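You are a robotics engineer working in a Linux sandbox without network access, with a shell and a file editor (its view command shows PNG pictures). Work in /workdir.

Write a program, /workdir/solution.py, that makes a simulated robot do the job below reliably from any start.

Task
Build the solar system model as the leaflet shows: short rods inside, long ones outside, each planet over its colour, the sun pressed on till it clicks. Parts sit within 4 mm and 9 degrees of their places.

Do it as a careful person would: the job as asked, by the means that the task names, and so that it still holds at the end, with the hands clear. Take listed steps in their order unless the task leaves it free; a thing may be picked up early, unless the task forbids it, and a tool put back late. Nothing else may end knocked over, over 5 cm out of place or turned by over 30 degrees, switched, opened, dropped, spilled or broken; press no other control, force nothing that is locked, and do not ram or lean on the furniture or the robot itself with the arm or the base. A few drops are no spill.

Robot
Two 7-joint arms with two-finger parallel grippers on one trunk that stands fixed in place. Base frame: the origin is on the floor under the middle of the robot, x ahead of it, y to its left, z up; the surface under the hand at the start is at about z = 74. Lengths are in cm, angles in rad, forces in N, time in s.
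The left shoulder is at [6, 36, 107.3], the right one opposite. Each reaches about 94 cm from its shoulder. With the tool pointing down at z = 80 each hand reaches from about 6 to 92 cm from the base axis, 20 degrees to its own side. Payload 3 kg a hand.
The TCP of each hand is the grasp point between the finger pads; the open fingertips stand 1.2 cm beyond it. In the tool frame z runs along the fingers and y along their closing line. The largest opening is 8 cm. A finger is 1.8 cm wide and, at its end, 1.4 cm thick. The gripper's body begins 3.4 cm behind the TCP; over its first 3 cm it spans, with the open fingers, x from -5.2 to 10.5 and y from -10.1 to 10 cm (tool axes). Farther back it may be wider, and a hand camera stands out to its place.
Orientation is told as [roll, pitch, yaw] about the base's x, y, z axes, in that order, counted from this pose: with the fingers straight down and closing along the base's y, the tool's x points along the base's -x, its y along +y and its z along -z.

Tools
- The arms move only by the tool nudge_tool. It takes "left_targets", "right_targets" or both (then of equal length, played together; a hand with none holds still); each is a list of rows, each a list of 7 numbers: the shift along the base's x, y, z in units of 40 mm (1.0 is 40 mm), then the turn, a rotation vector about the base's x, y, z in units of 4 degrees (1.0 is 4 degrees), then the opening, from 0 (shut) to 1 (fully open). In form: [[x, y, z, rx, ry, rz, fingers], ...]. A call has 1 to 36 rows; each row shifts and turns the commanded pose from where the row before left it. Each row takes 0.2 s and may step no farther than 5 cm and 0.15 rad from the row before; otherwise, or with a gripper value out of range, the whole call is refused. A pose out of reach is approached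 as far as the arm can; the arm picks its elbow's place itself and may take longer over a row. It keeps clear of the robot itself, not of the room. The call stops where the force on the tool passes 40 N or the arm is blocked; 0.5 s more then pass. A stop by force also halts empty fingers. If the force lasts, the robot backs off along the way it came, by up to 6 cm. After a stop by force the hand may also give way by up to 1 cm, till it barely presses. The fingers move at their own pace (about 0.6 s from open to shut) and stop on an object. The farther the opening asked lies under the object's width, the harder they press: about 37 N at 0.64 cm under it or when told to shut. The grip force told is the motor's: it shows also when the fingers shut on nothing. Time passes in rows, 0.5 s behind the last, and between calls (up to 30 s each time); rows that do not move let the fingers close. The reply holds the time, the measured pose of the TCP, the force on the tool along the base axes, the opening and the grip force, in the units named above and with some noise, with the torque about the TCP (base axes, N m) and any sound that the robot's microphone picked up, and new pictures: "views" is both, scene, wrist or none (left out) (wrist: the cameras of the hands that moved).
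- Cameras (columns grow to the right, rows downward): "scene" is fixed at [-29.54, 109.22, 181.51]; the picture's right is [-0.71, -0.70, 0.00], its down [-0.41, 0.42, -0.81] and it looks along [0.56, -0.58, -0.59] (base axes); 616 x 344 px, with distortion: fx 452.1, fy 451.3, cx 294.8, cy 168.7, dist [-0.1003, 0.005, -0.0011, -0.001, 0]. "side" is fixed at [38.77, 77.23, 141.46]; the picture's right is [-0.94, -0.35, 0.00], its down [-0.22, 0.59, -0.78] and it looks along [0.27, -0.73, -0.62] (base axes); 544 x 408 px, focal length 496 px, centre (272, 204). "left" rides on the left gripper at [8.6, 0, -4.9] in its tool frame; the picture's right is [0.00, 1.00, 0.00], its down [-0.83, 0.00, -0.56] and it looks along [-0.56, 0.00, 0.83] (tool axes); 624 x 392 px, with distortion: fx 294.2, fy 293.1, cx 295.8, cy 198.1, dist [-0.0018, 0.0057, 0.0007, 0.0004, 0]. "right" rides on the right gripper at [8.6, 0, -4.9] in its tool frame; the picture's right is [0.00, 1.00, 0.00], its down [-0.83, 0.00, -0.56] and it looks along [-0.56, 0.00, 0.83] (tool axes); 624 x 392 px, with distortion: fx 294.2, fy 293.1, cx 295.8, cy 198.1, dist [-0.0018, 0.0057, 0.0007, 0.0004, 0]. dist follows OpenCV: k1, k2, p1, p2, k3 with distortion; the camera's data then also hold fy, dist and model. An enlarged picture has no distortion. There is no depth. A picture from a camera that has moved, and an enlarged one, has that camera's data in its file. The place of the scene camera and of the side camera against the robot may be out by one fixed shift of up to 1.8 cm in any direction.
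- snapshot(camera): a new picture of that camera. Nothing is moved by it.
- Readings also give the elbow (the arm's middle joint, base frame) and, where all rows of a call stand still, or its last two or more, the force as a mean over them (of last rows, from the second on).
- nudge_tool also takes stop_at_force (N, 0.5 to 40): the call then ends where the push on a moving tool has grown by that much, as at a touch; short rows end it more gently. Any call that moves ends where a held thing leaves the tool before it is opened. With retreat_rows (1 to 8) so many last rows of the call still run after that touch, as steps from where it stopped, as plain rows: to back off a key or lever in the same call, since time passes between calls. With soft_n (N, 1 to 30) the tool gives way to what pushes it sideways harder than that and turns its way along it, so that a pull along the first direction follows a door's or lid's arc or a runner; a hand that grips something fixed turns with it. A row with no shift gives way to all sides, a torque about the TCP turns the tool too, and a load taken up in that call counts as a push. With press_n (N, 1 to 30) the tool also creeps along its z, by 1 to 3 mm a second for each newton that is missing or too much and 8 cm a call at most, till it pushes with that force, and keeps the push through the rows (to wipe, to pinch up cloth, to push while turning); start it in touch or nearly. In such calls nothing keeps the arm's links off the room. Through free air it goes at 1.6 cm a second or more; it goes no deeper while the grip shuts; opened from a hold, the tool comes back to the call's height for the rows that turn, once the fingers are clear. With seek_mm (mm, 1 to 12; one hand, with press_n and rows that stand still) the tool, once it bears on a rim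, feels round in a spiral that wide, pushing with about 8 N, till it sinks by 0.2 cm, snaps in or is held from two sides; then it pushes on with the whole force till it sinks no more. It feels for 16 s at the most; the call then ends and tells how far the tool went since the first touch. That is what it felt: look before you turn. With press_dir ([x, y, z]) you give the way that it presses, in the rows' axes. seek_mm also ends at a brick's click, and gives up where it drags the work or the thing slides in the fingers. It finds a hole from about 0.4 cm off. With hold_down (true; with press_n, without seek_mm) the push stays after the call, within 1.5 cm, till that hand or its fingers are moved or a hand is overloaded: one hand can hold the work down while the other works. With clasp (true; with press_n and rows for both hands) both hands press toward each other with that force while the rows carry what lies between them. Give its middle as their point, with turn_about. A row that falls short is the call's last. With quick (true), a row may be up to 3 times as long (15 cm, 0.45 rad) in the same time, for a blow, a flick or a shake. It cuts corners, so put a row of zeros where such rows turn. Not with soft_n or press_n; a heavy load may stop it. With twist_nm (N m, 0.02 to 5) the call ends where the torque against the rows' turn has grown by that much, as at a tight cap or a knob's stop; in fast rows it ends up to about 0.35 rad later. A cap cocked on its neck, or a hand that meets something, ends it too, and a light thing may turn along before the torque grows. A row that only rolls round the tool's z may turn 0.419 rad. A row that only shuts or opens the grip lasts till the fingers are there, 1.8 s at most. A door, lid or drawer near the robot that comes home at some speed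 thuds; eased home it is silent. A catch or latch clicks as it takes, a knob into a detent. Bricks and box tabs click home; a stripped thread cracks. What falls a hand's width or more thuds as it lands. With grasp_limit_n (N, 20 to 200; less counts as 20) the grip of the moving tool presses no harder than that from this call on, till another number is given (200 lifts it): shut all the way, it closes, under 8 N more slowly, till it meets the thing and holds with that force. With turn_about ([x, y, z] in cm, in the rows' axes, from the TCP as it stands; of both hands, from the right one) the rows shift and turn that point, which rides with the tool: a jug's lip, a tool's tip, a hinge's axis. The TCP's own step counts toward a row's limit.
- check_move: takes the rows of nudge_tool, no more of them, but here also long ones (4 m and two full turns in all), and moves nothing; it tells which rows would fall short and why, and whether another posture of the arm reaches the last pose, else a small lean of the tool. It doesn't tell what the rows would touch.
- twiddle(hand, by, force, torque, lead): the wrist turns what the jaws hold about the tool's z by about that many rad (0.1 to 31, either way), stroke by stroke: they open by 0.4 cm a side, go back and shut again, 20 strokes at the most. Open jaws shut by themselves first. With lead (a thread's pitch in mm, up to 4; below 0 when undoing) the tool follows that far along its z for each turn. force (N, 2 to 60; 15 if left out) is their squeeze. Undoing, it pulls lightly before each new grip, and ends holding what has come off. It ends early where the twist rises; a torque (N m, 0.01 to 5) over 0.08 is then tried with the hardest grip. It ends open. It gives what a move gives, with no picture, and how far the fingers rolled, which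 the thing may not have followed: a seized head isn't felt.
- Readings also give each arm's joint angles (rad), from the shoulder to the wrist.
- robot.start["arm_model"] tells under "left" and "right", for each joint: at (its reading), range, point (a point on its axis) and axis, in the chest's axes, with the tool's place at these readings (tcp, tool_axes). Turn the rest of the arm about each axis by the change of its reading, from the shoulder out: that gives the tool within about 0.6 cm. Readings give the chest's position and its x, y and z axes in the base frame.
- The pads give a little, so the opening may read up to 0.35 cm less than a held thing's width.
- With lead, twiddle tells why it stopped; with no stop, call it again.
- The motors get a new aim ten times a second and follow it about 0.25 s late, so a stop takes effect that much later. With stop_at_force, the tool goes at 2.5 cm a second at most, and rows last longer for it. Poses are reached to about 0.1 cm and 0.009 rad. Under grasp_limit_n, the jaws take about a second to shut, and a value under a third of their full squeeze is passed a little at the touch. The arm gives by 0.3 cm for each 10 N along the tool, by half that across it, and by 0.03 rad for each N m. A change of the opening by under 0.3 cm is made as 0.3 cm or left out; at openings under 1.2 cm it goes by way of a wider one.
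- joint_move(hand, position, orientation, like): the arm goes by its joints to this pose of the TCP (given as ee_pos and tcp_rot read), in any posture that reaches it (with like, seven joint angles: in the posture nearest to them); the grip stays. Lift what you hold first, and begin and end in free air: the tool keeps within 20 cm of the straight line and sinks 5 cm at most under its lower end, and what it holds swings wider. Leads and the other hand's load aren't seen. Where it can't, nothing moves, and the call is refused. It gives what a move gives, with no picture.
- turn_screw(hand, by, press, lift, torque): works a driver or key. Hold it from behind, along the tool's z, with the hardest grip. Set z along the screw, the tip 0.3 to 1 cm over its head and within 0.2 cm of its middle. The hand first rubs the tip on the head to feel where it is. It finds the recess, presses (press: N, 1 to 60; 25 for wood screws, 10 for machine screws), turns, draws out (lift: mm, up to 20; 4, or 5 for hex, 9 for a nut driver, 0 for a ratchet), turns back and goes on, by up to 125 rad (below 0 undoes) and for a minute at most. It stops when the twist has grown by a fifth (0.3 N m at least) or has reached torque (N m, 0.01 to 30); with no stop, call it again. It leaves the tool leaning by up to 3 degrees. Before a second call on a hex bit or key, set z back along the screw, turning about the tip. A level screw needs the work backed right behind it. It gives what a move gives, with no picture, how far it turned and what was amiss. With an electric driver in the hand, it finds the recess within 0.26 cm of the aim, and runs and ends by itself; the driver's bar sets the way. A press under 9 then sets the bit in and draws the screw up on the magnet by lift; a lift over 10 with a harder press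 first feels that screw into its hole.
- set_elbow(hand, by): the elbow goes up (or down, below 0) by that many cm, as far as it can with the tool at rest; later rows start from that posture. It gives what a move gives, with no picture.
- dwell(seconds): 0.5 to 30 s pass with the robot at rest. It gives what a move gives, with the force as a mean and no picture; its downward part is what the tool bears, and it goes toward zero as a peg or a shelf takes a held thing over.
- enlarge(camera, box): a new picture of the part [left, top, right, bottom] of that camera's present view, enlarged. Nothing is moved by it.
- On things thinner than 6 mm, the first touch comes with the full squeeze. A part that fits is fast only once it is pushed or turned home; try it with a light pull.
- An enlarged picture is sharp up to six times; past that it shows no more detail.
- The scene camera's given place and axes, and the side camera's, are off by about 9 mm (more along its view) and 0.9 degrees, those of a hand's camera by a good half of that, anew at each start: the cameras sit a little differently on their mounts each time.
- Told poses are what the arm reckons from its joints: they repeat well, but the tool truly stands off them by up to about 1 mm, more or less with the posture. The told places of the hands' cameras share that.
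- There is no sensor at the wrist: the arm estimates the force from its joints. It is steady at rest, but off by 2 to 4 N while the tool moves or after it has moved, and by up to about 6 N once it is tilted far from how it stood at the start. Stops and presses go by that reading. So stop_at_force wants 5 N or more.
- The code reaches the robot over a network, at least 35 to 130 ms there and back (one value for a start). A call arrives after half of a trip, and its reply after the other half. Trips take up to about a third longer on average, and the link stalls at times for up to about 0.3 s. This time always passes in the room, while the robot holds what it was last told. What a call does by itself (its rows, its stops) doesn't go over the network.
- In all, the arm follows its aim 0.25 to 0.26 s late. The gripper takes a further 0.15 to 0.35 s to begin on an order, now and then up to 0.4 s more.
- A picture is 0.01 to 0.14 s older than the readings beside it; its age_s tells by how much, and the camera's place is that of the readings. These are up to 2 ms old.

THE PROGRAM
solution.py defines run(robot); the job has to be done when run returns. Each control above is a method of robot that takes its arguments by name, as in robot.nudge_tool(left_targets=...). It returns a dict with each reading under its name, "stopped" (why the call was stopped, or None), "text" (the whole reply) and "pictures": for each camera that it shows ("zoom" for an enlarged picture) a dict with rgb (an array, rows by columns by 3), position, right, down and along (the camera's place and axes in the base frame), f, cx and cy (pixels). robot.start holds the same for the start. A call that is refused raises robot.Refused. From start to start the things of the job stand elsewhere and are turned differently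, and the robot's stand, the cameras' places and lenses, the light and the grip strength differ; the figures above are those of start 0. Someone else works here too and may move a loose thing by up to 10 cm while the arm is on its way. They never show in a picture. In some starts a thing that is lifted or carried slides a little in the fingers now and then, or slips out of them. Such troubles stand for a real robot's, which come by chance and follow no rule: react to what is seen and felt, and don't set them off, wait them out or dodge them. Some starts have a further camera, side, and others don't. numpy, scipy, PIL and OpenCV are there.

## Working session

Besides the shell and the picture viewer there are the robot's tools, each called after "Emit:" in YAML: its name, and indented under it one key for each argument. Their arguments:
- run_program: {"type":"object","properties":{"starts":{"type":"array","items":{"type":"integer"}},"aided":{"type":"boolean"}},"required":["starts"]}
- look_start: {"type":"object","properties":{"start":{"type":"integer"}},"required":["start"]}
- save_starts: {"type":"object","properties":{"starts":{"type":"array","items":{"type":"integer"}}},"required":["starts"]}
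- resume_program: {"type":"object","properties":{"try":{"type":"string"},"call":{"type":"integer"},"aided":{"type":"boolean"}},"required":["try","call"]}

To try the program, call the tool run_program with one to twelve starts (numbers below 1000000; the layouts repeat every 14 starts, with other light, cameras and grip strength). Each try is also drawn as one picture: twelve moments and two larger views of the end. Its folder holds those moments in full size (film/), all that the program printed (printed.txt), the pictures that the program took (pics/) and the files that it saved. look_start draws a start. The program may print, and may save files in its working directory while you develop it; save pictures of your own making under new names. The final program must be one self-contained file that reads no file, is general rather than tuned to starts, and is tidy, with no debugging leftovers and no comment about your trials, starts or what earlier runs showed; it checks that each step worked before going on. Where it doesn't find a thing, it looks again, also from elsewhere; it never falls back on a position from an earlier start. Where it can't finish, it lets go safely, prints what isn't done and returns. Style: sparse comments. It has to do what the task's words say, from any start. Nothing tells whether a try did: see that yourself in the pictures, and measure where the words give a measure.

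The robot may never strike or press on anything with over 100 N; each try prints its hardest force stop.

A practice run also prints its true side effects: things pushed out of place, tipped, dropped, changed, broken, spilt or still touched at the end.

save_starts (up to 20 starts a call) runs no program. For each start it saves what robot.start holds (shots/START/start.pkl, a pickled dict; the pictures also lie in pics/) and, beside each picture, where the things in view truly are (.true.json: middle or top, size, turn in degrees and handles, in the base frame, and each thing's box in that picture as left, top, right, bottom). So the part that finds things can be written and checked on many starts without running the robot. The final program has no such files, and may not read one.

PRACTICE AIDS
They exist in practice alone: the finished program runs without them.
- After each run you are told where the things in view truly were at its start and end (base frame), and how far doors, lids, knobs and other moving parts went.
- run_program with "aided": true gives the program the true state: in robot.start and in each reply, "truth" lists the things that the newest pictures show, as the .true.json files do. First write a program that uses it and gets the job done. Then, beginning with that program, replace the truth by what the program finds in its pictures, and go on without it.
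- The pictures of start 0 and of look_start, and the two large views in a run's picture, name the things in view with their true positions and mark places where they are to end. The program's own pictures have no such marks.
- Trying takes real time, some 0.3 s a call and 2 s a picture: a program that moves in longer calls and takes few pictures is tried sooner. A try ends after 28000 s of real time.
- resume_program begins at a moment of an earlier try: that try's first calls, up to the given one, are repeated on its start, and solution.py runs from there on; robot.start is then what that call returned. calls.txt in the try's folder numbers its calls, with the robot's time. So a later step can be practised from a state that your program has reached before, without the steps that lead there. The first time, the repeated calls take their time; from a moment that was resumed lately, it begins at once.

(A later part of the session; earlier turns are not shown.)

```bash
cd /workdir; cat src/f_parts.py src/i_plan.py
```

```text
# ---------------------------------------------------------------- the parts and the table

@dataclass(eq=False)
class Part:
    """A rod or a ball. Its foot (lower end, or the flat with the hole) lies drop cm from its middle, against axis."""
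    name: str
    radius: float
    drop: float
    tint: tuple = None
    depth: float = SOCKET_H
    pos: np.ndarray = None
    axis: np.ndarray = None
    spot: object = None
    inspected: bool = False
    true_axis: bool = True
    doubtful: bool = False
    last: np.ndarray = None
    skin: tuple = None

    @property
    def is_rod(self):
        return self.tint is None

    @property
    def foot(self):
        return self.pos - self.drop * self.axis

    @property
    def width(self):
        return 2 * (RING_R if self.name == "Saturn" else self.radius)

    @property
    def tilt(self):
        return angle(self.axis, UP)

    @property
    def grip(self):
        """How far up the axis from the middle the fingers take it."""
        return self.drop - 0.8 if self.is_rod else -RING_DROP if self.name == "Saturn" else 0.0

    @property
    def leeway(self):
        """How far tilted it may be set on a flat place, and how far it has to be to lie in a mouth (degrees)."""
        if self.name == "Saturn":
            return 30, 114
        rim = np.degrees(np.arccos(min(self.drop / self.radius, 1)))
        return max(0.5 * rim, 4.5), rim + np.degrees(np.arcsin(min(RIM_R / self.radius, 1))) + 6

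    def lose(self):
        self.pos, self.spot, self.last, self.inspected = None, None, self.pos, False

    def balls(self, pos=None, axis=None):
        pos, axis = (self.pos, self.axis) if pos is None else (pos, axis)
        if self.is_rod:
            return chain(pos - (self.drop - 0.3) * axis, pos + (self.drop - 0.3) * axis, ROD_R + 0.05)
        body = np.r_[pos, self.radius][None]
        if self.name == "Saturn":
            return np.r_[body, np.c_[circle(pos - RING_DROP * axis, RING_R - 0.45, 20, axis).points, np.full(20, 0.5)]]
        return body


@dataclass(eq=False)
class Spot:
    """Where a part can rest: a socket, holder, rod or pin with its top's middle, or a flat place."""
    kind: str
    top: np.ndarray
    index: int = None
    emptied: bool = False
    axis: np.ndarray = field(default_factory=UP.copy)

    @property
    def on_base(self):
        return self.kind in ("socket", "rod", "pin")

    def nests(self, part):
        """A ball lies in the mouth of a socket or holder at any tilt."""
        return self.kind in ("socket", "holder") and not part.is_rod

    def depth(self, part):
        return 0.0 if self.nests(part) else {"socket": SOCKET_H, "holder": HOLDER_H, "flat": 0.0}.get(self.kind, part.depth)

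    def seat(self, part):
        """The part's middle when it rests here."""
        if self.axis[2] == 0:
            return self.top + UP * part.radius
        return self.top + UP * (np.sqrt(part.radius ** 2 - RIM_R ** 2) if self.nests(part) else part.drop - self.depth(part))


BANDED = ("Jupiter", "Saturn", "Uranus", "Neptune")
LEVEL_WAYS = ring(144)[:72]


def kit():
    """The sun, the planets and the rods. A tint is log(red/green), log(blue/green) and log(green), each against the mat's."""
    return [Part("the sun", 2.895, 2.7, (0.3, -0.9, -0.05), PIN_H),
            Part("Mercury", 1.095, 0.8, (-0.2, 0.33, -0.2), 1.25), Part("Venus", 1.44, 1.25, (-0.08, -0.34, 0.15), 1.65),
            Part("Earth", 1.585, 1.4, (-0.88, 0.59, -0.17), 1.8), Part("Mars", 1.23, 1.05, (0.72, 0.1, -0.9), 1.45),
            Part("Jupiter", 2.555, 2.4, (0.055, 0.0, -0.05), 2.0), Part("Saturn", 1.995, 1.8, (-0.08, 0.0, 0.25), 2.0),
            Part("Uranus", 1.845, 1.65, (-0.88, 0.34, 0.15), 2.0), Part("Neptune", 1.74, 1.55, (-0.48, 1.18, -0.72), 2.0),
            *(Part(name, ROD_R, length / 2) for name, length in [("a short rod", SHORT)] * 4 + [("a long rod", LONG)] * 4)]


def tint_of(rgb):
    r, g, b = np.moveaxis(np.log(np.maximum(rgb, 0) + 10), -1, 0)
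    return np.stack([r - g, b - g, g], -1)


def mat_tint(shot, base):
    points = base[:3] - BASE_H * UP + np.r_[ring(90) * (BASE_R + 3), ring(90) * (BASE_R + 6)]
    tints = tint_of(shot.colours(points[shot.inside(shot.project(points))]))
    warmth = tints[:, 0] - tints[:, 1]
    return np.median(tints[warmth > np.percentile(warmth, 85) - 0.12], 0)


class Table:
    """What is known of the work place."""
    STEP = 0.2

    def __init__(self, base, shots):
        self.base, self.parts, self.holders, self.pegs = base, kit(), [], np.zeros((0, 4))
        self.pin = Spot("pin", base[:3] + (POST_H + PIN_H) * UP)
        self.sockets = [Spot("socket", foot + SOCKET_H * UP, k) for k, foot in enumerate(sockets(base))]
        self.rods = [Spot("rod", foot + (SHORT if k < 4 else LONG) * UP, k) for k, foot in enumerate(sockets(base))]
        self.level = base[2] - BASE_H - MAT_H
        self.corner = base[:2] - [32, 66]
        self.shape = (int(52 / self.STEP), int(132 / self.STEP))
        self.cells = self.corner + self.STEP * grid(*map(np.arange, self.shape))
        points = np.c_[self.cells, np.full(len(self.cells), self.level + MAT_H)]
        votes = 10.0 * (dist(self.cells, base[:2]) < BASE_R + 1)
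        for shot in shots:
            off = dist(tint_of(shot.colours(points))[:, :2], shot.mat[:2])
            votes += np.where(off < 0.17, 1, -1) * (shot.inside(shot.project(points)) & ~hidden(shot, points))
        mat, box = (votes > 0).astype(np.uint8).reshape(self.shape), np.ones((41, 41), np.uint8)
        self.mat = cv2.morphologyEx(cv2.morphologyEx(mat, cv2.MORPH_CLOSE, box), cv2.MORPH_OPEN, box)

    def ground(self, points):
        cell = np.clip(np.round((points[..., :2] - self.corner) / self.STEP).astype(int), 0, np.subtract(self.shape, 1))
        return np.where(dist(points[..., :2], self.base[:2]) < BASE_R, self.base[2],
                        self.level + MAT_H * self.mat[cell[..., 0], cell[..., 1]])

    def balls(self, *without):
        """All that stands on the table, as balls."""
        holders = [chain(h.top - 0.9 * UP, h.top - 1.5 * UP, HOLDER_R + 0.15) for h in self.holders]
        parts = [p.balls() for p in self.parts if p not in without and p.pos is not None]
        return np.concatenate([self.pegs] + holders + parts + [base_balls(self.base)])

    def load(self):
        """All that may hide the base's print."""
        return self.balls()[:-len(base_balls(self.base))] + [0, 0, 0, 0.1]

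    def add_peg(self, foot):
        self.pegs = np.r_[self.pegs[dist(self.pegs[:, :2], foot[:2]) > 1], [[*foot[:2], self.level + MAT_H + 0.25, PEG_R]]]

    def free_view(self, target, radius, aside, part=None):
        """A way from the target to an eye that sees it at a slant, with nothing between."""
        ways = 19 * UP + aside * ring(12)
        return ways[(ways[:, 0] + 30 * screened(target + ways, target, radius, self.balls(part))).argmin()]

    def goal_of(self, ball):
        return ([self.pin] + self.rods)[self.parts.index(ball)]

    def unclaimed(self, margin, without=None):
        """The cells that are clear of what is known to stand there."""
        balls = self.balls(without)
        free = np.ones(self.shape, np.uint8)
        for ball in balls[(balls[:, 2] - balls[:, 3] < self.base[2] + 0.5) & (balls[:, 3] != PEG_R)]:
            middle = np.round((ball[:2] - self.corner) / self.STEP).astype(int)
            cv2.circle(free, middle[::-1].tolist(), int((ball[3] + margin) / self.STEP), 0, -1)
        return free.ravel() > 0

    def part_at(self, spot):
        return next((p for p in self.parts if p.spot is spot), None)

    def move_base(self, base):
        for spot in [self.pin] + self.sockets + self.rods:
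            spot.top = with_base(spot.top, self.base, base)
        for part in self.parts:
            if part.spot and part.spot.on_base:
                part.pos = with_base(part.pos, self.base, base)
        self.base = base

    def rider(self, part):
        """The planet that sits on this rod."""
        return self.part_at(self.rods[part.spot.index]) if part.is_rod and part.spot in self.sockets else None

    def flat_spots(self, part, near, count, axis=UP, away=None):
        """Free places well inside the mat or the plate, the nearest first. With away: on the mat, out of the way there."""
        cells = grid(*(c + np.arange(0, n * self.STEP, 1.5) for c, n in zip(self.corner, self.shape)))
        ground, own = self.ground(cells), np.outer(np.linspace(-1, 1, 5), part.drop * axis[:2])
        even = (self.ground(cells[:, None, None] + own[:, None] + 3.0 * ring(12)[:, :2]) == ground[:, None, None]).all((1, 2))
        points = np.c_[cells, ground][even & (ground > self.level) & (cells[:, 0] < self.base[0] + 6)]
        balls = self.balls(part)
        free = (dist(points[:, None, None, :2] + own[:, None], balls[:, :2]) - balls[:, 3]).min((1, 2)) - part.width / 2
        cost = dist(points[:, :2], near[:2]) + 60 / np.maximum(free, 0.01) + 1e3 * (free < 1.5)
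        if away is not None:
            room = max(HAND_ROOM, dist(part.pos[:2], away[:2]) + 7)
            cost += 1e3 * ((dist(points[:, :2], away[:2]) < room) | (points[:, 2] == self.base[2]))
        spots = []
        while len(spots) < count and cost.min() < 1e3:
            spots.append(Spot("flat", points[cost.argmin()], axis=axis))
            cost += 1e3 * (dist(points, spots[-1].top) < 6)
        return spots


# ---------------------------------------------------------------- choosing a hand and how it leans

ATTITUDES = attitude(*grid(np.arange(-180, 180, 7.5), np.arange(-50, 81, 5.0)).T)
LOOK_HEIGHT = 4.5


def clearance(table, pos, rot, width, balls):
    """For each pose, the gripper's least distance from the balls, the ground and the leaflet behind the base."""
    rim = np.c_[table.base[:3] - 0.9 * UP + (BASE_R - 0.8) * ring(72), np.full(72, 0.9)]
    balls = np.r_[balls, rim]
    balls = balls[dist(balls[:, None, :3], pos[::4]).min(1) < 24]
    local = (balls[:, :3] - pos[:, None]) @ rot
    gap = (gripper_gap(local, width) - balls[:, 3]).min(1, initial=9)
    own = gripper_points(width, 3)
    points = pos[:, None] + own @ rot.transpose(0, 2, 1)
    over = points[..., 2] - table.ground(points) + np.where(own[:, 2] > -2.3, 2.0, -0.2)
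    before = table.base[0] + BASE_R + 2 + 0.3 * (points[..., 2] - table.level) - points[..., 0]
    return np.minimum(gap, np.minimum(over, before).min(1))


def tips_lift(table, pos, rot, width, floor=-np.inf):
    """How much higher the tool has to be for its fingertips to stay off the ground."""
    tips = grid([-0.9, 0.9], np.outer([-1, 1], [width / 2 - 0.8, width / 2 + 1.4]).ravel(), [1.2])
    tips = pos[..., None, :] + tips @ np.swapaxes(rot, -1, -2)
    ground = table.ground(tips[..., None, :] + 0.4 * ring(4)).max(-1)
    return np.maximum(np.maximum(ground, floor) + 0.1 - tips[..., 2], 0).max(-1)


def screened(eyes, target, radius, balls):
    """Whether something bulky stands between each eye and a ball of that radius at target."""
    balls = balls[balls[:, 3] > 0.6]
    way = (target - eyes)[..., None, :]
    share = np.maximum(((balls[:, :3] - eyes[..., None, :]) * way).sum(-1) / dist(way) ** 2, 0)
    miss = dist(eyes[..., None, :] + share[..., None] * way, balls[:, :3])
    return ((miss < balls[:, 3] + share * radius) & (share < 1 - radius / dist(way))).any(-1)


def nest_floor(part, middle):
    return -np.inf if part.is_rod else middle[2] - part.radius + 0.15


@dataclass
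class Plan:
    cost: float
    arm: Arm
    part: Part
    spot: Spot
    take: np.ndarray
    leave: np.ndarray
    early: float
    axis: np.ndarray
    grip: float


class Planner:
    """Weighs the attitudes of each hand for taking a part and for leaving it at a spot."""

    def __init__(self, table, arms, shunned, gone=()):
        self.table, self.arms, self.shunned, self.gone, self.known = table, arms, shunned, gone, {}
        upright = [about(2, np.radians(np.arange(0, 360, 7.5))) @ turn(swing(arm.hold[1], UP)) for arm in arms if arm.held]
        self.rots = np.concatenate([ATTITUDES] + upright)
        self.leans = np.round(np.degrees(np.arctan2(self.rots[:, 2, 0], -self.rots[:, 2, 2])))

    def costs(self, arm, part, middle, axis, grip, opening):
        """The cost of each attitude for holding the part at that pose, for a hand that comes straight down."""
        point = middle + grip * axis
        key = (arm.side, part, opening, *np.round(point, 2), *np.round(axis, 2))
            square = np.abs(self.rots[:, :, 1] @ axis) < (0.08 if part.is_rod or part.name == "Saturn" else 2)
            self.known[key] = np.full(len(self.rots), np.inf)
            if square.any():
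                self.known[key][square] = self.weigh(arm, part, point, self.rots[square], nest_floor(part, middle), opening)
        return self.known[key] + ((self.leans - 25) / 35) ** 2 + 8 * self.rots[:, 2, 1] ** 2

    def weigh(self, arm, part, point, rots, floor, opening):
        pos = point - rots @ POCKET
        lift = tips_lift(self.table, pos, rots, opening, floor)
        pos = pos + lift[:, None] * UP
        cost, _, wrist = arm.posture(pos, rots)
        cost += 4 * lift ** 2 + np.where(lift > (1.1 if part.is_rod else 0.8), np.inf, 0)
        ok = np.isfinite(cost)
        if ok.any():
            balls = self.table.balls(part, *self.gone)
            others = balls[dist(balls[:, :2], point[:2]) > 0.45]
            gap = np.minimum((dist(wrist[ok, None], balls[:, :3]) - balls[:, 3]).min(1), wrist[ok, 2] - self.table.level) - 7
            for height in np.linspace(0, LOOK_HEIGHT, 4):
                gap = np.minimum(gap, clearance(self.table, pos[ok] + height * UP, rots[ok], opening, others))
            cost[ok] += np.where(gap > 0.15, 2.5 / np.maximum(gap, 0.15) ** 1.3, np.inf)
        for side, place, rot in self.shunned:
            if side == arm.side and dist(place[:2], point[:2]) < 1:
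                cost += 1.5 + 6 * (np.einsum("nij,ij->n", rots, rot) > 2.8)
        return cost + max(-arm.sign * point[1] - 25, 0) / 3

    def take_costs(self, arm, part, pos, axis, grip):
        eyes = pos + grip * axis + LOOK_HEIGHT * UP + self.rots @ arm.mount[0]
        blind = screened(eyes, pos, 0.8 * part.radius, self.table.balls(part, *self.gone))
        return self.costs(arm, part, pos, axis, grip, part.width + GAPE) + 8 * blind

    def leave_costs(self, arm, part, spot, grip):
        """Also how far over its seat the part is let go: a crowded place is left early, once the part is guided."""
        seat, depth = spot.seat(part), spot.depth(part)
        choices = np.array([0.15, depth - 0.6] if depth > 1 and spot.kind != "pin" else [0.0])
        if part.is_rod and depth:
            choices = choices[part.drop + grip - depth + choices > 1.6]
        cost = np.array([self.costs(arm, part, seat + early * UP, spot.axis, grip, part.width + LOOSE)
                         + 1.5 * (early > 0.2) for early in choices])
        return cost.min(0), choices[cost.argmin(0)]

    def grips(self, part):
        """Plans for taking hold of a part and leaving it where it is."""
        costs = [(arm, self.take_costs(arm, part, part.pos, UP, part.grip)) for arm in self.arms]
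        return [Plan(cost[k], arm, part, part.spot, self.rots[k], self.rots[k], 0.0, UP, part.grip)
                for arm, cost in costs for k in cost.argsort()[:3] if np.isfinite(cost[k])]

    def plans(self, part, spot, pos=None, axis=None):
        """The best plans of each hand, from where the part is or from the pose given."""
        for arm in self.arms:
            if arm.held is part and pos is None:
                return self.pair(arm, part, spot, part.axis, arm.grip, arm.rot[None], np.zeros(1))
        pos, axis = (part.pos, part.axis) if pos is None else (pos, axis)
        holds = [(axis, part.grip)]
        if part.is_rod and abs(axis[2]) < 0.9:
            holds = [(way, share * part.grip) for way in (axis, -axis) for share in (1, 0.5, 0)]
        return [plan for arm in self.arms if max(dist(pos, arm.shoulder), dist(spot.top, arm.shoulder)) < 96
                for way, grip in holds for plan in
                self.pair(arm, part, spot, way, grip, self.rots, self.take_costs(arm, part, pos, way, grip) + dist(pos, spot.top) / 12)]

    def pair(self, arm, part, spot, axis, grip, takes, take):
        """For each lean at the taking, the best pair of attitudes that brings the part to the spot as it has to be there."""
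        i = np.flatnonzero(np.isfinite(take))
        if not len(i):
            return []
        leave, early = self.leave_costs(arm, part, spot, grip)
        j, rots = np.flatnonzero(np.isfinite(leave)), self.rots
        tilt = np.degrees(np.arccos(np.clip((axis @ takes[i]) @ (spot.axis @ rots[j]).T, -1, 1)))
        on_flat, least = part.leeway
        if spot.nests(part):
            most = 180 if arm.held is part else max(angle(axis, UP) - 20, 0 if part.spot else least + 10)
            extra = np.where((tilt > least) & (tilt < most), np.maximum(tilt - 60, 0) / 5, np.inf)
        else:
            extra = np.where(tilt < (on_flat if spot.kind == "flat" else 4.5), tilt / 2.5, np.inf)
        total = take[i, None] + leave[j] + extra + (angle(takes[i, None, :, 1], rots[j, :, 1]) / 150) ** 2
        found = []
        for lean in np.unique(self.leans[i]) if len(j) else ():
            rows = np.flatnonzero(self.leans[i] == lean)
            row, col = np.unravel_index(total[rows].argmin(), (len(rows), len(j)))
            found.append(Plan(total[rows[row], col], arm, part, spot, takes[i[rows[row]]], rots[j[col]], early[j[col]], axis, grip))
        return [plan for plan in found if np.isfinite(plan.cost)]

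    def free_mouths(self, part, near):
        free = [s for s in self.table.holders + self.table.sockets if self.table.part_at(s) in (None, part)]
        return sorted(free, key=lambda s: dist(s.top, near))[:5]

    def by_way_of(self, part, spots, goals, price=3, dead_end=40):
        """Moves to the spots, each with the cost of the best move from there to one of the goals."""
        moves = []
        for spot in spots:
            first = self.plans(part, spot)
            then = [m.cost for goal in goals if first for m in self.plans(part, goal, spot.seat(part), spot.axis)]
            moves += [replace(m, cost=m.cost + min(then, default=dead_end) + price) for m in first]
        return [m for m in moves if np.isfinite(m.cost)]

    def next_moves(self, parts, goal):
        """Moves that bring one of the parts to the goal, or on its way there."""
        table = self.table
        moves = [m for p in parts if p.is_rod or p.true_axis for m in self.plans(p, goal)]
        if min((m.cost for m in moves), default=np.inf) < 20:
            return moves
        part = min(parts, key=lambda p: dist(p.pos, goal.top) + p.tilt)
        upright = part.true_axis and part.tilt < 5
        nears = [np.r_[table.base[0] - 12, 0.3 * table.base[1], table.base[2]]] + [part.pos] * int(not upright)
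        spots = [s for near in nears for s in (self.free_mouths(part, near) if part.is_rod else table.flat_spots(part, near, 5))]
        spots = [s for s in dict.fromkeys(spots) if s is not goal and not (upright and dist(s.seat(part), part.pos) < 1)]
        moves += self.by_way_of(part, spots, [goal])
        if part.is_rod and not moves:
            # A rod that cannot be raised from where it lies is laid down where it can.
            flats = [s for way in LEVEL_WAYS[::12] for s in table.flat_spots(part, part.pos, 2, way)]
            moves += self.by_way_of(part, flats, spots[:3])
        if not part.is_rod and not upright:
            moves += self.by_way_of(part, self.free_mouths(part, part.pos), [], 5)
        return moves

    def spots_aside(self, part, away):
        table = self.table
        spots = [s for s in table.holders if not table.part_at(s) and dist(s.top[:2], away[:2]) > HAND_ROOM]
        spots = spots[:4] if part.is_rod or not part.true_axis else []
        spots += table.flat_spots(part, part.pos, 4, UP, away)
        if part.is_rod and part.tilt > 20:
            spots += [s for way in LEVEL_WAYS[::18] for s in table.flat_spots(part, part.pos, 2, way, away)]
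        return spots

    def blocker(self, part, spots, fixed):
        """One of the fewest parts that have to make way before the part can go to one of the spots."""
        def enough(gone):
            planner = Planner(self.table, self.arms, self.shunned, gone)
            return any(planner.plans(part, spot) for spot in spots)

        gone = [p for p in self.table.parts if p.pos is not None and p not in fixed and p.spot is not self.table.pin
                and dist(p.pos, part.pos) < 22]
        if not enough(gone):
            return None
        for other in sorted(gone, key=lambda p: (not self.table.rider(p), -dist(p.pos, part.pos))):
            rest = [p for p in gone if p is not other]
            if enough(rest):
                gone = rest
        return max(gone, key=lambda p: p.pos[2], default=None)
```

```bash
cd /workdir; grep "PRINT\|RESEAT\|CRASH\|UNWIND\|BLOCKER\|SEARCH\|DROP" runs/036_start63/log.txt; cat t_log.py; cat t_drop.py
```

```text
[306s #174] PRINT Mercury is not where it was; trying again
[313s #180]   SEARCH Mercury [76.48, 24.81, 75.32] [0.0, 0.0, 1.0]
[393s #228] PRINT Venus slipped from the fingers; trying again
[397s #234]   SEARCH Venus [81.59, -5.15, 77.57] [0.0, 0.0, 1.0]
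[397s #234]   BLOCKER of Venus ('a short rod', '[73.22, -5.92, 79.07]')
[921s #492] PRINT a long rod slipped from the fingers; trying again
[954s #509]   SEARCH a long rod [79.99, -11.19, 80.82] [0.0, 0.0, 1.0]
[1293s #701]   RESEAT Jupiter
[1308s #715]   RESEAT Jupiter
[1406s #772]   RESEAT Jupiter
[1420s #786]   RESEAT Jupiter
[1520s #843]   RESEAT Jupiter
[1535s #857]   RESEAT Jupiter
[1623s #904] PRINT not done: Jupiter
import pickle as _pk, time as _tm
_LOG=[]; _SH=[]
def _f(v): return str(np.round(np.asarray(v,float),2).tolist())
def _log(*a): _LOG.append(f'[{_S["t"]:.0f}s #{_S["n"]}] '+' '.join(map(str,a)))
_S={'t':0,'n':0,'truth':None}
_print=print
def print(*a,**k):
    _log('PRINT',*a)
    if 'again' in str(a): _save()
def _save():
    import copyreg,io
    class P(_pk.Pickler):
        def persistent_id(s,o):
            if isinstance(o,_R): return 'robot'
            if isinstance(o,type) and o.__name__ in('Builder','Arm','Part','Spot','Table'): return o.__name__
    B=_B[0]; cells,B.table.cells=B.table.cells,None
    with open(f'state{_S["n"]}.pkl','wb') as f: P(f,2).dump([B.__dict__,_S])
    B.table.cells=cells
def _load(robot,f):
    class U(_pk.Unpickler):
        def persistent_load(s,i): return robot if i=='robot' else globals()[i]
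    d,S=U(open(f,'rb')).load(); B=Builder.__new__(Builder); B.__dict__.update(d); _S.update(S); _B[0]=B
    B.table.cells=B.table.corner+B.table.STEP*grid(*map(np.arange,B.table.shape))
    for s in [B.table.pin]+B.table.sockets+B.table.rods+B.table.holders: s.__dict__.setdefault('axis',UP.copy())
    B.__dict__.setdefault('searches',Counter()); B.__dict__.setdefault('steps',[]); B.__dict__.setdefault('given_up',[])
    for a in B.arms: a.__dict__.setdefault('grip',a.held and a.held.grip)
    return B
_STATE=None
def _wrap(cls,name,after):
    f=getattr(cls,name)
    def g(self,*a,**k):
        r=f(self,*a,**k); after(self,r,*a,**k); return r
    setattr(cls,name,g)
def _hl(R):
    y=R[:,1]; h=np.degrees(np.arctan2(y[0],-y[1])); return f'{h:.0f}/{np.degrees(np.arctan2(R[2,0],-R[2,2])):.0f}'
def _pack(s):
    d=dict(s.__dict__); d['soft']=d['slopes']=None; d['rgb']=cv2.imencode('.jpg',np.clip(s.rgb+.5,0,255).astype('u1'),[1,97,cv2.IMWRITE_JPEG_SAMPLING_FACTOR,0x111111])[1]; d['n']=_S['n']; return d
_wrap(Arm,'look',lambda s,r,*a,**k:_SH.append((s.side,_pack(r))))
_wrap(Builder,'choose',lambda s,p,*a:_log('PLAN',p.part.name,_f(p.part.pos),f'tilt {p.part.tilt:.0f}',p.arm.side,p.spot.kind,p.spot.index,_f(p.spot.top),_hl(p.take),_hl(p.leave),f'early {p.early:.2f} cost {p.cost:.1f}'))
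_wrap(Builder,'take',lambda s,r,p:_log('  took',p.arm.width,_f(p.arm.hold[0]),_f(p.arm.hold[1])))
_wrap(Builder,'measure_held',lambda s,r,a:_log('  held',_f(a.hold[0]),_f(a.hold[1])))
_wrap(Builder,'sight',lambda s,r,a,sp:_log('  sight',_f(r.top-sp.top-a.offset)))
_wrap(Builder,'survey',lambda s,r:_log('SURVEY',_f(s.table.base),[_f(a.offset) for a in s.arms],len(s.table.pegs),[p.name for p in s.table.parts if p.pos is None]))
_wrap(Builder,'survey',lambda s,r:_save())
def _logfn(name,fmt):
    f=globals()[name]
    def g(*a,**k):
        r=f(*a,**k); _log('   ',name,fmt(r,*a)); return r
    globals()[name]=g
_logfn('measure_ball',lambda r,s,p,g,*a:f'{p.name} {_f(r[0]-g)} {r[1]:.2f}')
_logfn('measure_rod',lambda r,s,p,t,ax,*a:f'{_f(r[0]+p.drop*r[1]-t)} tilt {angle(r[1],ax):.1f} {r[2]:.2f}')
_logfn('fit_base',lambda r,*a:f'{_f(r[0])} {r[1]:.2f}')
_logfn('axis_of',lambda r,s,p,c,b:None if r is None else f'{angle(r,UP):.1f} vs {angle(r,b):.1f}')
_NAMES={'grey':'Mercury','yellow':'Venus','blue and':'Earth','red':'Mars','striped':'Jupiter','ringed':'Saturn','teal':'Uranus','dark blue':'Neptune','orange':'the sun','short':'a short rod','long':'a long rod'}
_seen={}
_last=[[]]; _bt=[None]
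def _tr(p):
    T=[t for t in _last[0] if t.get('tilt') is not None and next((v for k,v in _NAMES.items() if t['name'].startswith(k)),None)==p.name]
    if not T or _bt[0] is None or p.spot.index is None: return ''
    t=min(T,key=lambda t:dist(t['centre'],p.pos)); b=_bt[0]
    return 'true '+_f(np.array(t['centre'][:2])-sockets(np.r_[b['centre'],np.radians(b['yaw']+90)])[p.spot.index][:2])
def _truth(T,cam):
    B=_B[0]
    if T: _last[0]=T+[t for t in _last[0] if t['name'] not in [u['name'] for u in T]]
    _bt[0]=next((t for t in T if t['name']=='model base'),_bt[0])
    if not B.table or not len(B.table.pegs): return
    for t in T:
        if t.get('tilt') is None: continue
        nm=next((v for k,v in _NAMES.items() if t['name'].startswith(k)),None)
        if t['name']=='model base' and dist(t['centre'][:2],B.table.base[:2])>.35 and _seen.get('b')!=t['centre']: _seen['b']=t['centre']; _log('  TRUTH base',t['centre'],t['yaw'])
        if nm is None: continue
        if 'rod' not in nm and not any(a.held for a in B.arms if a.held and a.held.name==nm):
            o=_seen.get('at'+nm)
            if o is not None and dist(o,t['centre'])>.16 and t['centre'][2]>81 and dist(o,t['centre'])<1 and abs(o[2]-t['centre'][2])<.15: _log('  TRUTH moved',nm,o,t['centre'],[0,0,0])
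            if o is None or dist(o,t['centre'])>.16: _seen['at'+nm]=t['centre']
        P=[p for p in B.table.parts if p.name==nm and p.pos is not None]
        p=min(P,key=lambda p:dist(p.pos,t['centre'])) if P else None
        arm=next((a for a in B.arms if p is not None and a.held is p),None)
        d=np.array(t['centre'])-(p.pos-(arm.offset if arm else 0)+(0 if p.is_rod else (p.radius-p.drop)/2*p.axis)) if p else np.ones(3)
        if arm and cam and _seen.get('h')!=_S['n']-1 and not _seen.update(h=_S['n']) or not arm and (dist(d)>.55 or p.inspected and abs(t['tilt']-p.tilt)>6) and _seen.get((nm,tuple(t['centre'])))!=t['tilt']:
            _seen[(nm,tuple(t['centre']))]=t['tilt']; _log('  TRUTH',nm,'held' if arm else t['centre'],_f(d),'tilt',t['tilt'],'believed',p and round(float(p.tilt)))
_logfn('measure_holder',lambda r,s,f:f'{_f(r[0])} {_f(r[0]-f)} {r[1]:.2f}')
_logfn('standing_rod',lambda r,s,f:f'{r} '+_f([rod_score(s,f+grid(span_of(0.3, 0.05), span_of(0.3, 0.05), [0]),UP,l-3,l).max() for l in (SHORT,LONG)]))
_logfn('hole_of',lambda r,*a:f'{r[1]:.2f}') if 0 else 0
_wrap(Builder,'examine',lambda s,r,a:_log('  examine',_f(a.hold[0]),_f(a.hold[1]),a.held.true_axis))
_wrap(Builder,'confirm',lambda s,r,a,p:_log('  seated',p.name,_f(p.pos-p.spot.seat(p)),round(float(p.tilt)),_tr(p)))
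_wrap(Planner,'blocker',lambda s,r,p,*a:_log('  BLOCKER of',p.name,r and (r.name,_f(r.pos))))
_wrap(Builder,'reseat',lambda s,r,p:_log('  RESEAT',p.name))
_wrap(Arm,'unwind',lambda s,r:_S['n']>3 and _log('  UNWIND',s.side))
_wrap(Builder,'search',lambda s,r,p:_log('  SEARCH',p.name,p.pos is not None and _f(p.pos),_f(p.axis) if p.axis is not None else 0))
_logfn('loose_poses',lambda r,*a:[(round(f[0],2),_f(f[1]),_f(f[2])) for f in r])
_logfn('roll_of',lambda r,*a:f'{dist(turn_of(r[0]))*57.3:.1f} {r[1]:.2f}')
class _R:
    def __init__(s,r): s._r=r; s.start=r.start; s.Refused=r.Refused
    def __getattr__(s,n):
        f=getattr(s._r,n)
        def g(**k):
            r=f(**k); _S['n']+=1; _S['t']=r.get('time_s',_S['t'])
            if n=='nudge_tool':
                h='left' if 'left_targets' in k else 'right'
                extra=[l for l in r['text'].split('\n') if l and not l.startswith(('left','right','time_s','chest'))]
                if r['stopped'] or 'heard' in r['text'] or k.get('stop_at_force',15)!=15 and _B[0].arms[h=='right'].held: _log('    call',h,r[h+'_ee_pos'],r[h+'_wrist_force'],r[h+'_gripper_width'],' | '.join(extra)[:80])
            if 'truth' in r: _truth(r['truth'],k.get('camera'))
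            if n=='check_move' and 'every row is in reach' not in r['text']: _log('    check',r['text'][:300].replace('\n',' '))
            return r
        return g
_B=[None]
_init=Builder.__init__
def _i(self,robot): _B[0]=self; _init(self,robot)
Builder.__init__=_i
_run=run
def run(robot):
    t=_tm.process_time()
    try:
        if _STATE: B=_load(_R(robot),_STATE); B.work(); B.finish()
        else: _run(_R(robot))
    except Exception:
        import traceback; _log('CRASH',traceback.format_exc()); _print(traceback.format_exc()[-260:])
    open('log.txt','w').write('\n'.join(_LOG)+'\n'); _pk.dump(_SH,open('shots.pkl','wb'))
    _print(f'cpu {_tm.process_time()-t:.0f} done {len(_B[0].done)}')
_leave=Builder.leave; _D={'n':0}
def _lv(self,plan):
    if 'r' not in _D:
        _D['r']=r=np.random.default_rng(int(abs(self.table.base[:3]).sum()*1e6)%2**31); _D['at']={int(r.integers(3,10)),int(r.integers(11,19))}
    _D['n']+=1; r=_D['r']
    if _D['n'] in _D['at'] and plan.spot.on_base:
        arm=plan.arm; pos,rot=self.hover(plan,replace(plan.spot,top=plan.spot.top+arm.offset))
        with suppress(Trouble): self.travel(arm,pos+np.r_[r.uniform(-3,1),r.uniform(-2,2),r.uniform(2,4)],rot)
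        if arm.held:
            _log('HARNESS drop',arm.held.name,_f(arm.held.pos)); arm.fingers(arm.held.width+1.5); arm.fingers(0)
        self.check(arm,{'stopped':None})
        if not arm.held: return
    _leave(self,plan)
Builder.leave=_lv
```

```bash
cd /workdir; grep -n "PLAN Jupiter" runs/036_start63/log.txt | head; awk '/PLAN Jupiter/{f=1} f' runs/036_start63/log.txt | cut -c1-190 | head -130
```

```text
297:[1026s #553] PLAN Jupiter [73.62, -19.16, 76.92] tilt 0 left rod 4 [88.53, 2.81, 85.32] -15/35 -30/35 early 0.15 cost 7.0
397:[1274s #688] PLAN Jupiter [89.02, 3.06, 85.75] tilt 0 left rod 4 [88.52, 2.81, 85.35] -23/35 -23/35 early 0.00 cost 1.6
408:[1293s #702] PLAN Jupiter [88.94, 2.97, 85.75] tilt 5 left rod 4 [88.52, 2.81, 85.35] -23/35 -23/35 early 0.00 cost 1.6
452:[1390s #759] PLAN Jupiter [89.08, 2.95, 85.77] tilt 0 left rod 4 [88.55, 2.83, 85.37] -23/35 -23/35 early 0.00 cost 1.6
463:[1406s #773] PLAN Jupiter [89.02, 3.06, 85.77] tilt 0 left rod 4 [88.55, 2.83, 85.37] -23/35 -23/35 early 0.00 cost 1.6
507:[1500s #830] PLAN Jupiter [89.04, 3.05, 85.77] tilt 0 left rod 4 [88.53, 2.82, 85.37] -23/35 -23/35 early 0.00 cost 1.6
518:[1520s #844] PLAN Jupiter [88.93, 2.94, 85.77] tilt 5 left rod 4 [88.53, 2.82, 85.37] -23/35 -23/35 early 0.00 cost 1.7
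[1026s #553] PLAN Jupiter [73.62, -19.16, 76.92] tilt 0 left rod 4 [88.53, 2.81, 85.32] -15/35 -30/35 early 0.15 cost 7.0
[1032s #556]     measure_ball Jupiter [0.07, -0.02, -0.0] 0.89
[1032s #556]     axis_of 1.0 vs 1.0
[1043s #562]   took 4.98 [-0.05, -0.0, 0.39] [0.57, 0.0, -0.82]
[1048s #565]   TRUTH Jupiter held [-0.09, 0.0, 0.11] tilt 0 believed 0
[1048s #565]     measure_ball Jupiter [-0.03, -0.08, -0.0] 0.94
[1048s #565]     roll_of 3.8 0.95
[1048s #565]     axis_of 2.5 vs 2.5
[1048s #565]   held [-0.04, 0.08, 0.4] [0.57, 0.0, -0.82]
[1048s #566]     fit_base [78.61, 1.06, 76.29, 0.0] 0.83
[1048s #566]   sight [0.03, -0.01, 0.0]
[1055s #569]     call left [88.45, 3.01, 86.2] [0.1, -1.6, 1.0] 4.98 
[1058s #572]     measure_ball Jupiter [0.21, 0.15, -0.0] 0.96
[1058s #572]     axis_of 3.3 vs 3.3
[1058s #573]     fit_base [78.62, 1.1, 76.3, 0.0] 0.81
[1058s #573]   seated Jupiter [0.18, 0.12, 0.0] 0 true [0.35, 0.15]
[1070s #578]     measure_ball Saturn [-0.07, -0.12, -0.16] 0.97
[1070s #578]     axis_of 0.1 vs 0.1
[1070s #579] PLAN Saturn [62.92, -39.26, 76.32] tilt 0 right rod 5 [69.06, 7.14, 85.32] 53/20 -15/20 early 0.15 cost 10.7
[1084s #584]     measure_ball Saturn [-0.02, 0.01, 0.0] 0.95
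[1084s #584]     axis_of 0.5 vs 0.5
[1094s #589]   took 5.64 [0.16, 0.0, -0.18] [0.34, 0.0, -0.94]
[1106s #594]   TRUTH Saturn held [0.02, -0.09, 0.06] tilt 0 believed 0
[1106s #594]     measure_ball Saturn [0.0, 0.01, -0.0] 0.83
[1106s #594]     roll_of 7.9 0.90
[1106s #594]     axis_of 0.8 vs 0.9
[1106s #594]   held [0.16, -0.01, -0.18] [0.34, 0.0, -0.94]
[1106s #595]     fit_base [78.54, 1.05, 76.37, -0.0] 0.80
[1106s #595]   sight [-0.04, 0.03, 0.03]
[1113s #598]     call right [68.91, 7.18, 85.21] [0.4, 0.7, 0.3] 5.64 
[1117s #601]     measure_ball Saturn [-0.06, 0.03, 0.0] 0.90
[1117s #601]     axis_of 0.3 vs 0.3
[1117s #601]   seated Saturn [-0.06, 0.03, 0.0] 0 true [0.03, 0.03]
[1120s #604]     measure_ball Uranus [-0.03, -0.02, 0.0] 0.99
[1120s #604]     axis_of 0.5 vs 0.5
[1120s #605] PLAN Uranus [85.55, -19.96, 76.17] tilt 0 right rod 6 [81.81, -11.01, 85.32] 68/30 82/30 early 0.15 cost 3.1
[1136s #610]     measure_ball Uranus [-0.02, 0.05, -0.0] 0.98
[1136s #610]     axis_of 0.9 vs 0.9
[1147s #617]   took 3.43 [0.05, -0.0, 0.34] [0.5, -0.0, -0.87]
[1151s #620]   TRUTH Uranus held [-0.02, 0.01, 0.14] tilt 0 believed 0
[1151s #620]     measure_ball Uranus [0.0, -0.0, 0.01] 0.94
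[1151s #620]     roll_of 3.5 0.76
[1151s #620]     axis_of 0.4 vs 0.2
[1151s #620]   held [0.05, 0.0, 0.33] [0.5, -0.0, -0.87]
[1151s #621]     fit_base [78.55, 1.06, 76.33, -0.0] 0.83
[1151s #621]   sight [-0.05, 0.03, -0.02]
[1159s #625]     call right [81.73, -11.31, 85.38] [0.3, 1.9, 3.5] 3.43 
[1163s #628]     measure_ball Uranus [-0.05, -0.01, 0.0] 0.95
[1163s #628]     axis_of 0.6 vs 0.6
[1163s #628]   seated Uranus [-0.05, -0.01, 0.0] 0 true [0.06, -0.03]
[1166s #631]     measure_ball Neptune [-0.15, 0.02, -0.12] 0.99
[1166s #631]     axis_of 0.6 vs 0.6
[1180s #636] PLAN Neptune [62.83, -19.32, 76.07] tilt 0 left rod 7 [84.92, 13.21, 85.32] 0/25 -75/25 early 0.15 cost 5.5
[1187s #639]     measure_ball Neptune [0.02, -0.09, -0.0] 0.98
[1187s #639]     axis_of 0.1 vs 0.1
[1196s #644]   took 3.23 [-0.01, -0.0, 0.34] [0.43, -0.0, -0.9]
[1208s #649]     measure_ball Neptune [-0.02, 0.01, 0.05] 0.94
[1208s #649]     roll_of 0.0 0.83
[1208s #649]     axis_of 1.7 vs 1.6
[1208s #649]   held [-0.0, 0.02, 0.28] [0.43, -0.0, -0.9]
[1208s #650]     fit_base [78.59, 1.1, 76.29, 0.0] 0.77
[1208s #650]   sight [-0.04, 0.03, -0.0]
[1216s #654]     call left [84.91, 13.39, 85.22] [0.3, -0.9, 1.3] 3.23 
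[1218s #655]   TRUTH moved Jupiter [88.8, 2.9, 85.9] [89.0, 3.0, 85.9] [0, 0, 0]
[1220s #657]     measure_ball Neptune [-0.05, 0.04, 0.0] 0.97
[1220s #657]     axis_of 0.9 vs 0.9
[1220s #657]   seated Neptune [-0.05, 0.04, 0.0] 0 
[1223s #660]     fit_base [78.58, 1.03, 76.35, 0.0] 0.77
[1223s #661]     measure_ball the sun [-0.04, 0.02, 0.09] 0.99
[1223s #661]     axis_of None
[1223s #661]   seated the sun [-0.05, 0.02, 0.0] 0 
[1223s #662]     measure_ball Mercury [0.11, 0.08, -0.0] 0.67
[1223s #662]     axis_of None
[1223s #662]   seated Mercury [0.11, 0.08, 0.0] 0 true [0.0, -0.0]
[1223s #663]     measure_ball Venus [-0.07, 0.04, 0.14] 0.94
[1223s #663]     axis_of None
[1223s #663]   seated Venus [-0.06, 0.02, 0.0] 0 true [-0.02, 0.02]
[1223s #664]     measure_ball Earth [-0.09, 0.03, 0.0] 0.89
[1223s #664]     axis_of None
[1223s #664]   seated Earth [-0.09, 0.04, 0.0] 0 true [-0.04, 0.03]
[1223s #665]     measure_ball Mars [-0.08, 0.01, 0.0] 0.94
[1223s #665]     axis_of None
[1223s #665]   seated Mars [-0.08, 0.01, 0.0] 0 true [-0.04, -0.02]
[1223s #666]     measure_ball Jupiter [0.33, 0.21, 0.35] 0.94
[1223s #666]     axis_of 3.9 vs 3.9
[1223s #667]     fit_base [78.58, 1.06, 76.33, 0.0] 0.80
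[1223s #667]   seated Jupiter [0.45, 0.24, 0.0] 0 true [0.55, 0.25]
[1239s #672]     measure_ball Jupiter [0.61, 0.28, 0.03] 0.92
[1239s #672]     axis_of 3.8 vs 3.8
[1239s #673]     fit_base [78.68, 1.1, 76.38, 0.0] 0.83
[1239s #673]   seated Jupiter [0.5, 0.25, 0.0] 0 true [0.55, 0.25]
[1246s #676]     measure_ball Saturn [0.11, 0.08, 0.01] 0.86
[1246s #676]     axis_of 0.8 vs 0.8
[1246s #676]   seated Saturn [0.12, 0.08, 0.0] 0 true [0.03, 0.03]
[1263s #682]     measure_ball Uranus [-0.01, -0.02, -0.0] 0.93
[1263s #682]     axis_of 0.6 vs 0.6
[1263s #682]   seated Uranus [-0.01, -0.02, 0.0] 0 true [0.06, -0.03]
[1274s #687]     measure_ball Neptune [0.09, 0.01, 0.0] 0.98
[1274s #687]     axis_of 0.2 vs 0.2
[1274s #687]   seated Neptune [0.09, 0.01, 0.0] 0 
[1274s #688] PLAN Jupiter [89.02, 3.06, 85.75] tilt 0 left rod 4 [88.52, 2.81, 85.35] -23/35 -23/35 early 0.00 cost 1.6
[1281s #691]     measure_ball Jupiter [-0.09, -0.04, 0.0] 0.97
[1281s #691]     axis_of 5.4 vs 5.4
[1288s #696]   TRUTH Jupiter held [0.04, -0.08, 0.07] tilt 4 believed 5
[1288s #696]     fit_base [78.59, 1.06, 76.32, 0.0] 0.88
[1288s #696]   sight [0.02, -0.01, -0.0]
[1293s #700]     measure_ball Jupiter [0.45, 0.16, -0.01] 0.97
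[1293s #700]     axis_of 5.3 vs 5.3
[1293s #701]     fit_base [78.61, 1.06, 76.34, 0.0] 0.85
[1293s #701]   seated Jupiter [0.42, 0.16, -0.0] 5 true [0.55, 0.25]
[1293s #701]   RESEAT Jupiter
[1293s #702] PLAN Jupiter [88.94, 2.97, 85.75] tilt 5 left rod 4 [88.52, 2.81, 85.35] -23/35 -23/35 early 0.00 cost 1.6
[1295s #705]     measure_ball Jupiter [0.05, 0.01, -0.0] 0.97
[1295s #705]     axis_of 4.9 vs 4.9
[1303s #710]   TRUTH Jupiter held [-0.0, -0.02, 0.07] tilt 4 believed 0
[1303s #710]     fit_base [78.61, 1.09, 76.31, 0.0] 0.87
[1303s #710]   sight [0.04, 0.01, -0.01]
[1308s #714]     measure_ball Jupiter [0.52, 0.25, -0.01] 0.97
[1308s #714]     axis_of 3.4 vs 3.4
[1308s #715]     fit_base [78.6, 1.09, 76.34, 0.0] 0.82
[1308s #715]   seated Jupiter [0.5, 0.22, 0.0] 0 true [0.55, 0.25]
[1308s #715]   RESEAT Jupiter
[1312s #718]     fit_base [78.6, 1.05, 76.37, 0.0] 0.80
[1312s #719]     measure_ball Jupiter [0.55, 0.1, 0.03] 0.91
[1312s #719]     axis_of 3.8 vs 3.8
[1312s #720]     fit_base [78.6, 1.08, 76.36, 0.0] 0.78
[1312s #720]   seated Jupiter [0.55, 0.11, 0.0] 0 true [0.55, 0.25]
[1315s #723]     measure_ball Jupiter [0.59, 0.1, 0.03] 0.92
[1315s #723]     axis_of 4.6 vs 4.6
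[1315s #724]     fit_base [78.64, 1.08, 76.38, 0.0] 0.82
```

```bash
cd /workdir; ls runs/036_start63 | head -20; ls runs/036_start63/pics | wc -l; sed -n 686,716p runs/036_start63/calls.txt | cut -c1-260; cat runs/036_start63/printed.txt | tail -30 | cut -c1-600
```

```text
calls.txt
film
film.png
log.txt
pics
printed.txt
shots.pkl
solution.py
state174.pkl
state228.pkl
state492.pkl
state50.pkl
394
686 1273.7 s nudge_tool
687 1273.8 s enlarge
688 1274.3 s check_move
689 1274.4 s check_move
690 1280.8 s nudge_tool
691 1280.8 s enlarge
692 1283.4 s nudge_tool
693 1284.7 s nudge_tool
694 1286.7 s nudge_tool
695 1288.4 s nudge_tool
696 1288.5 s snapshot
697 1289.7 s nudge_tool
698 1291.1 s nudge_tool
699 1293.3 s nudge_tool
700 1293.4 s enlarge
701 1293.6 s snapshot
702 1294.0 s check_move
703 1294.1 s check_move
704 1295.3 s nudge_tool
705 1295.4 s enlarge
706 1298.0 s nudge_tool
707 1299.2 s nudge_tool
708 1301.2 s nudge_tool
709 1303.1 s nudge_tool
710 1303.2 s snapshot
711 1304.4 s nudge_tool
712 1305.8 s nudge_tool
713 1308.0 s nudge_tool
714 1308.1 s enlarge
715 1308.3 s snapshot
716 1308.5 s check_move
cpu 115 done 16
```

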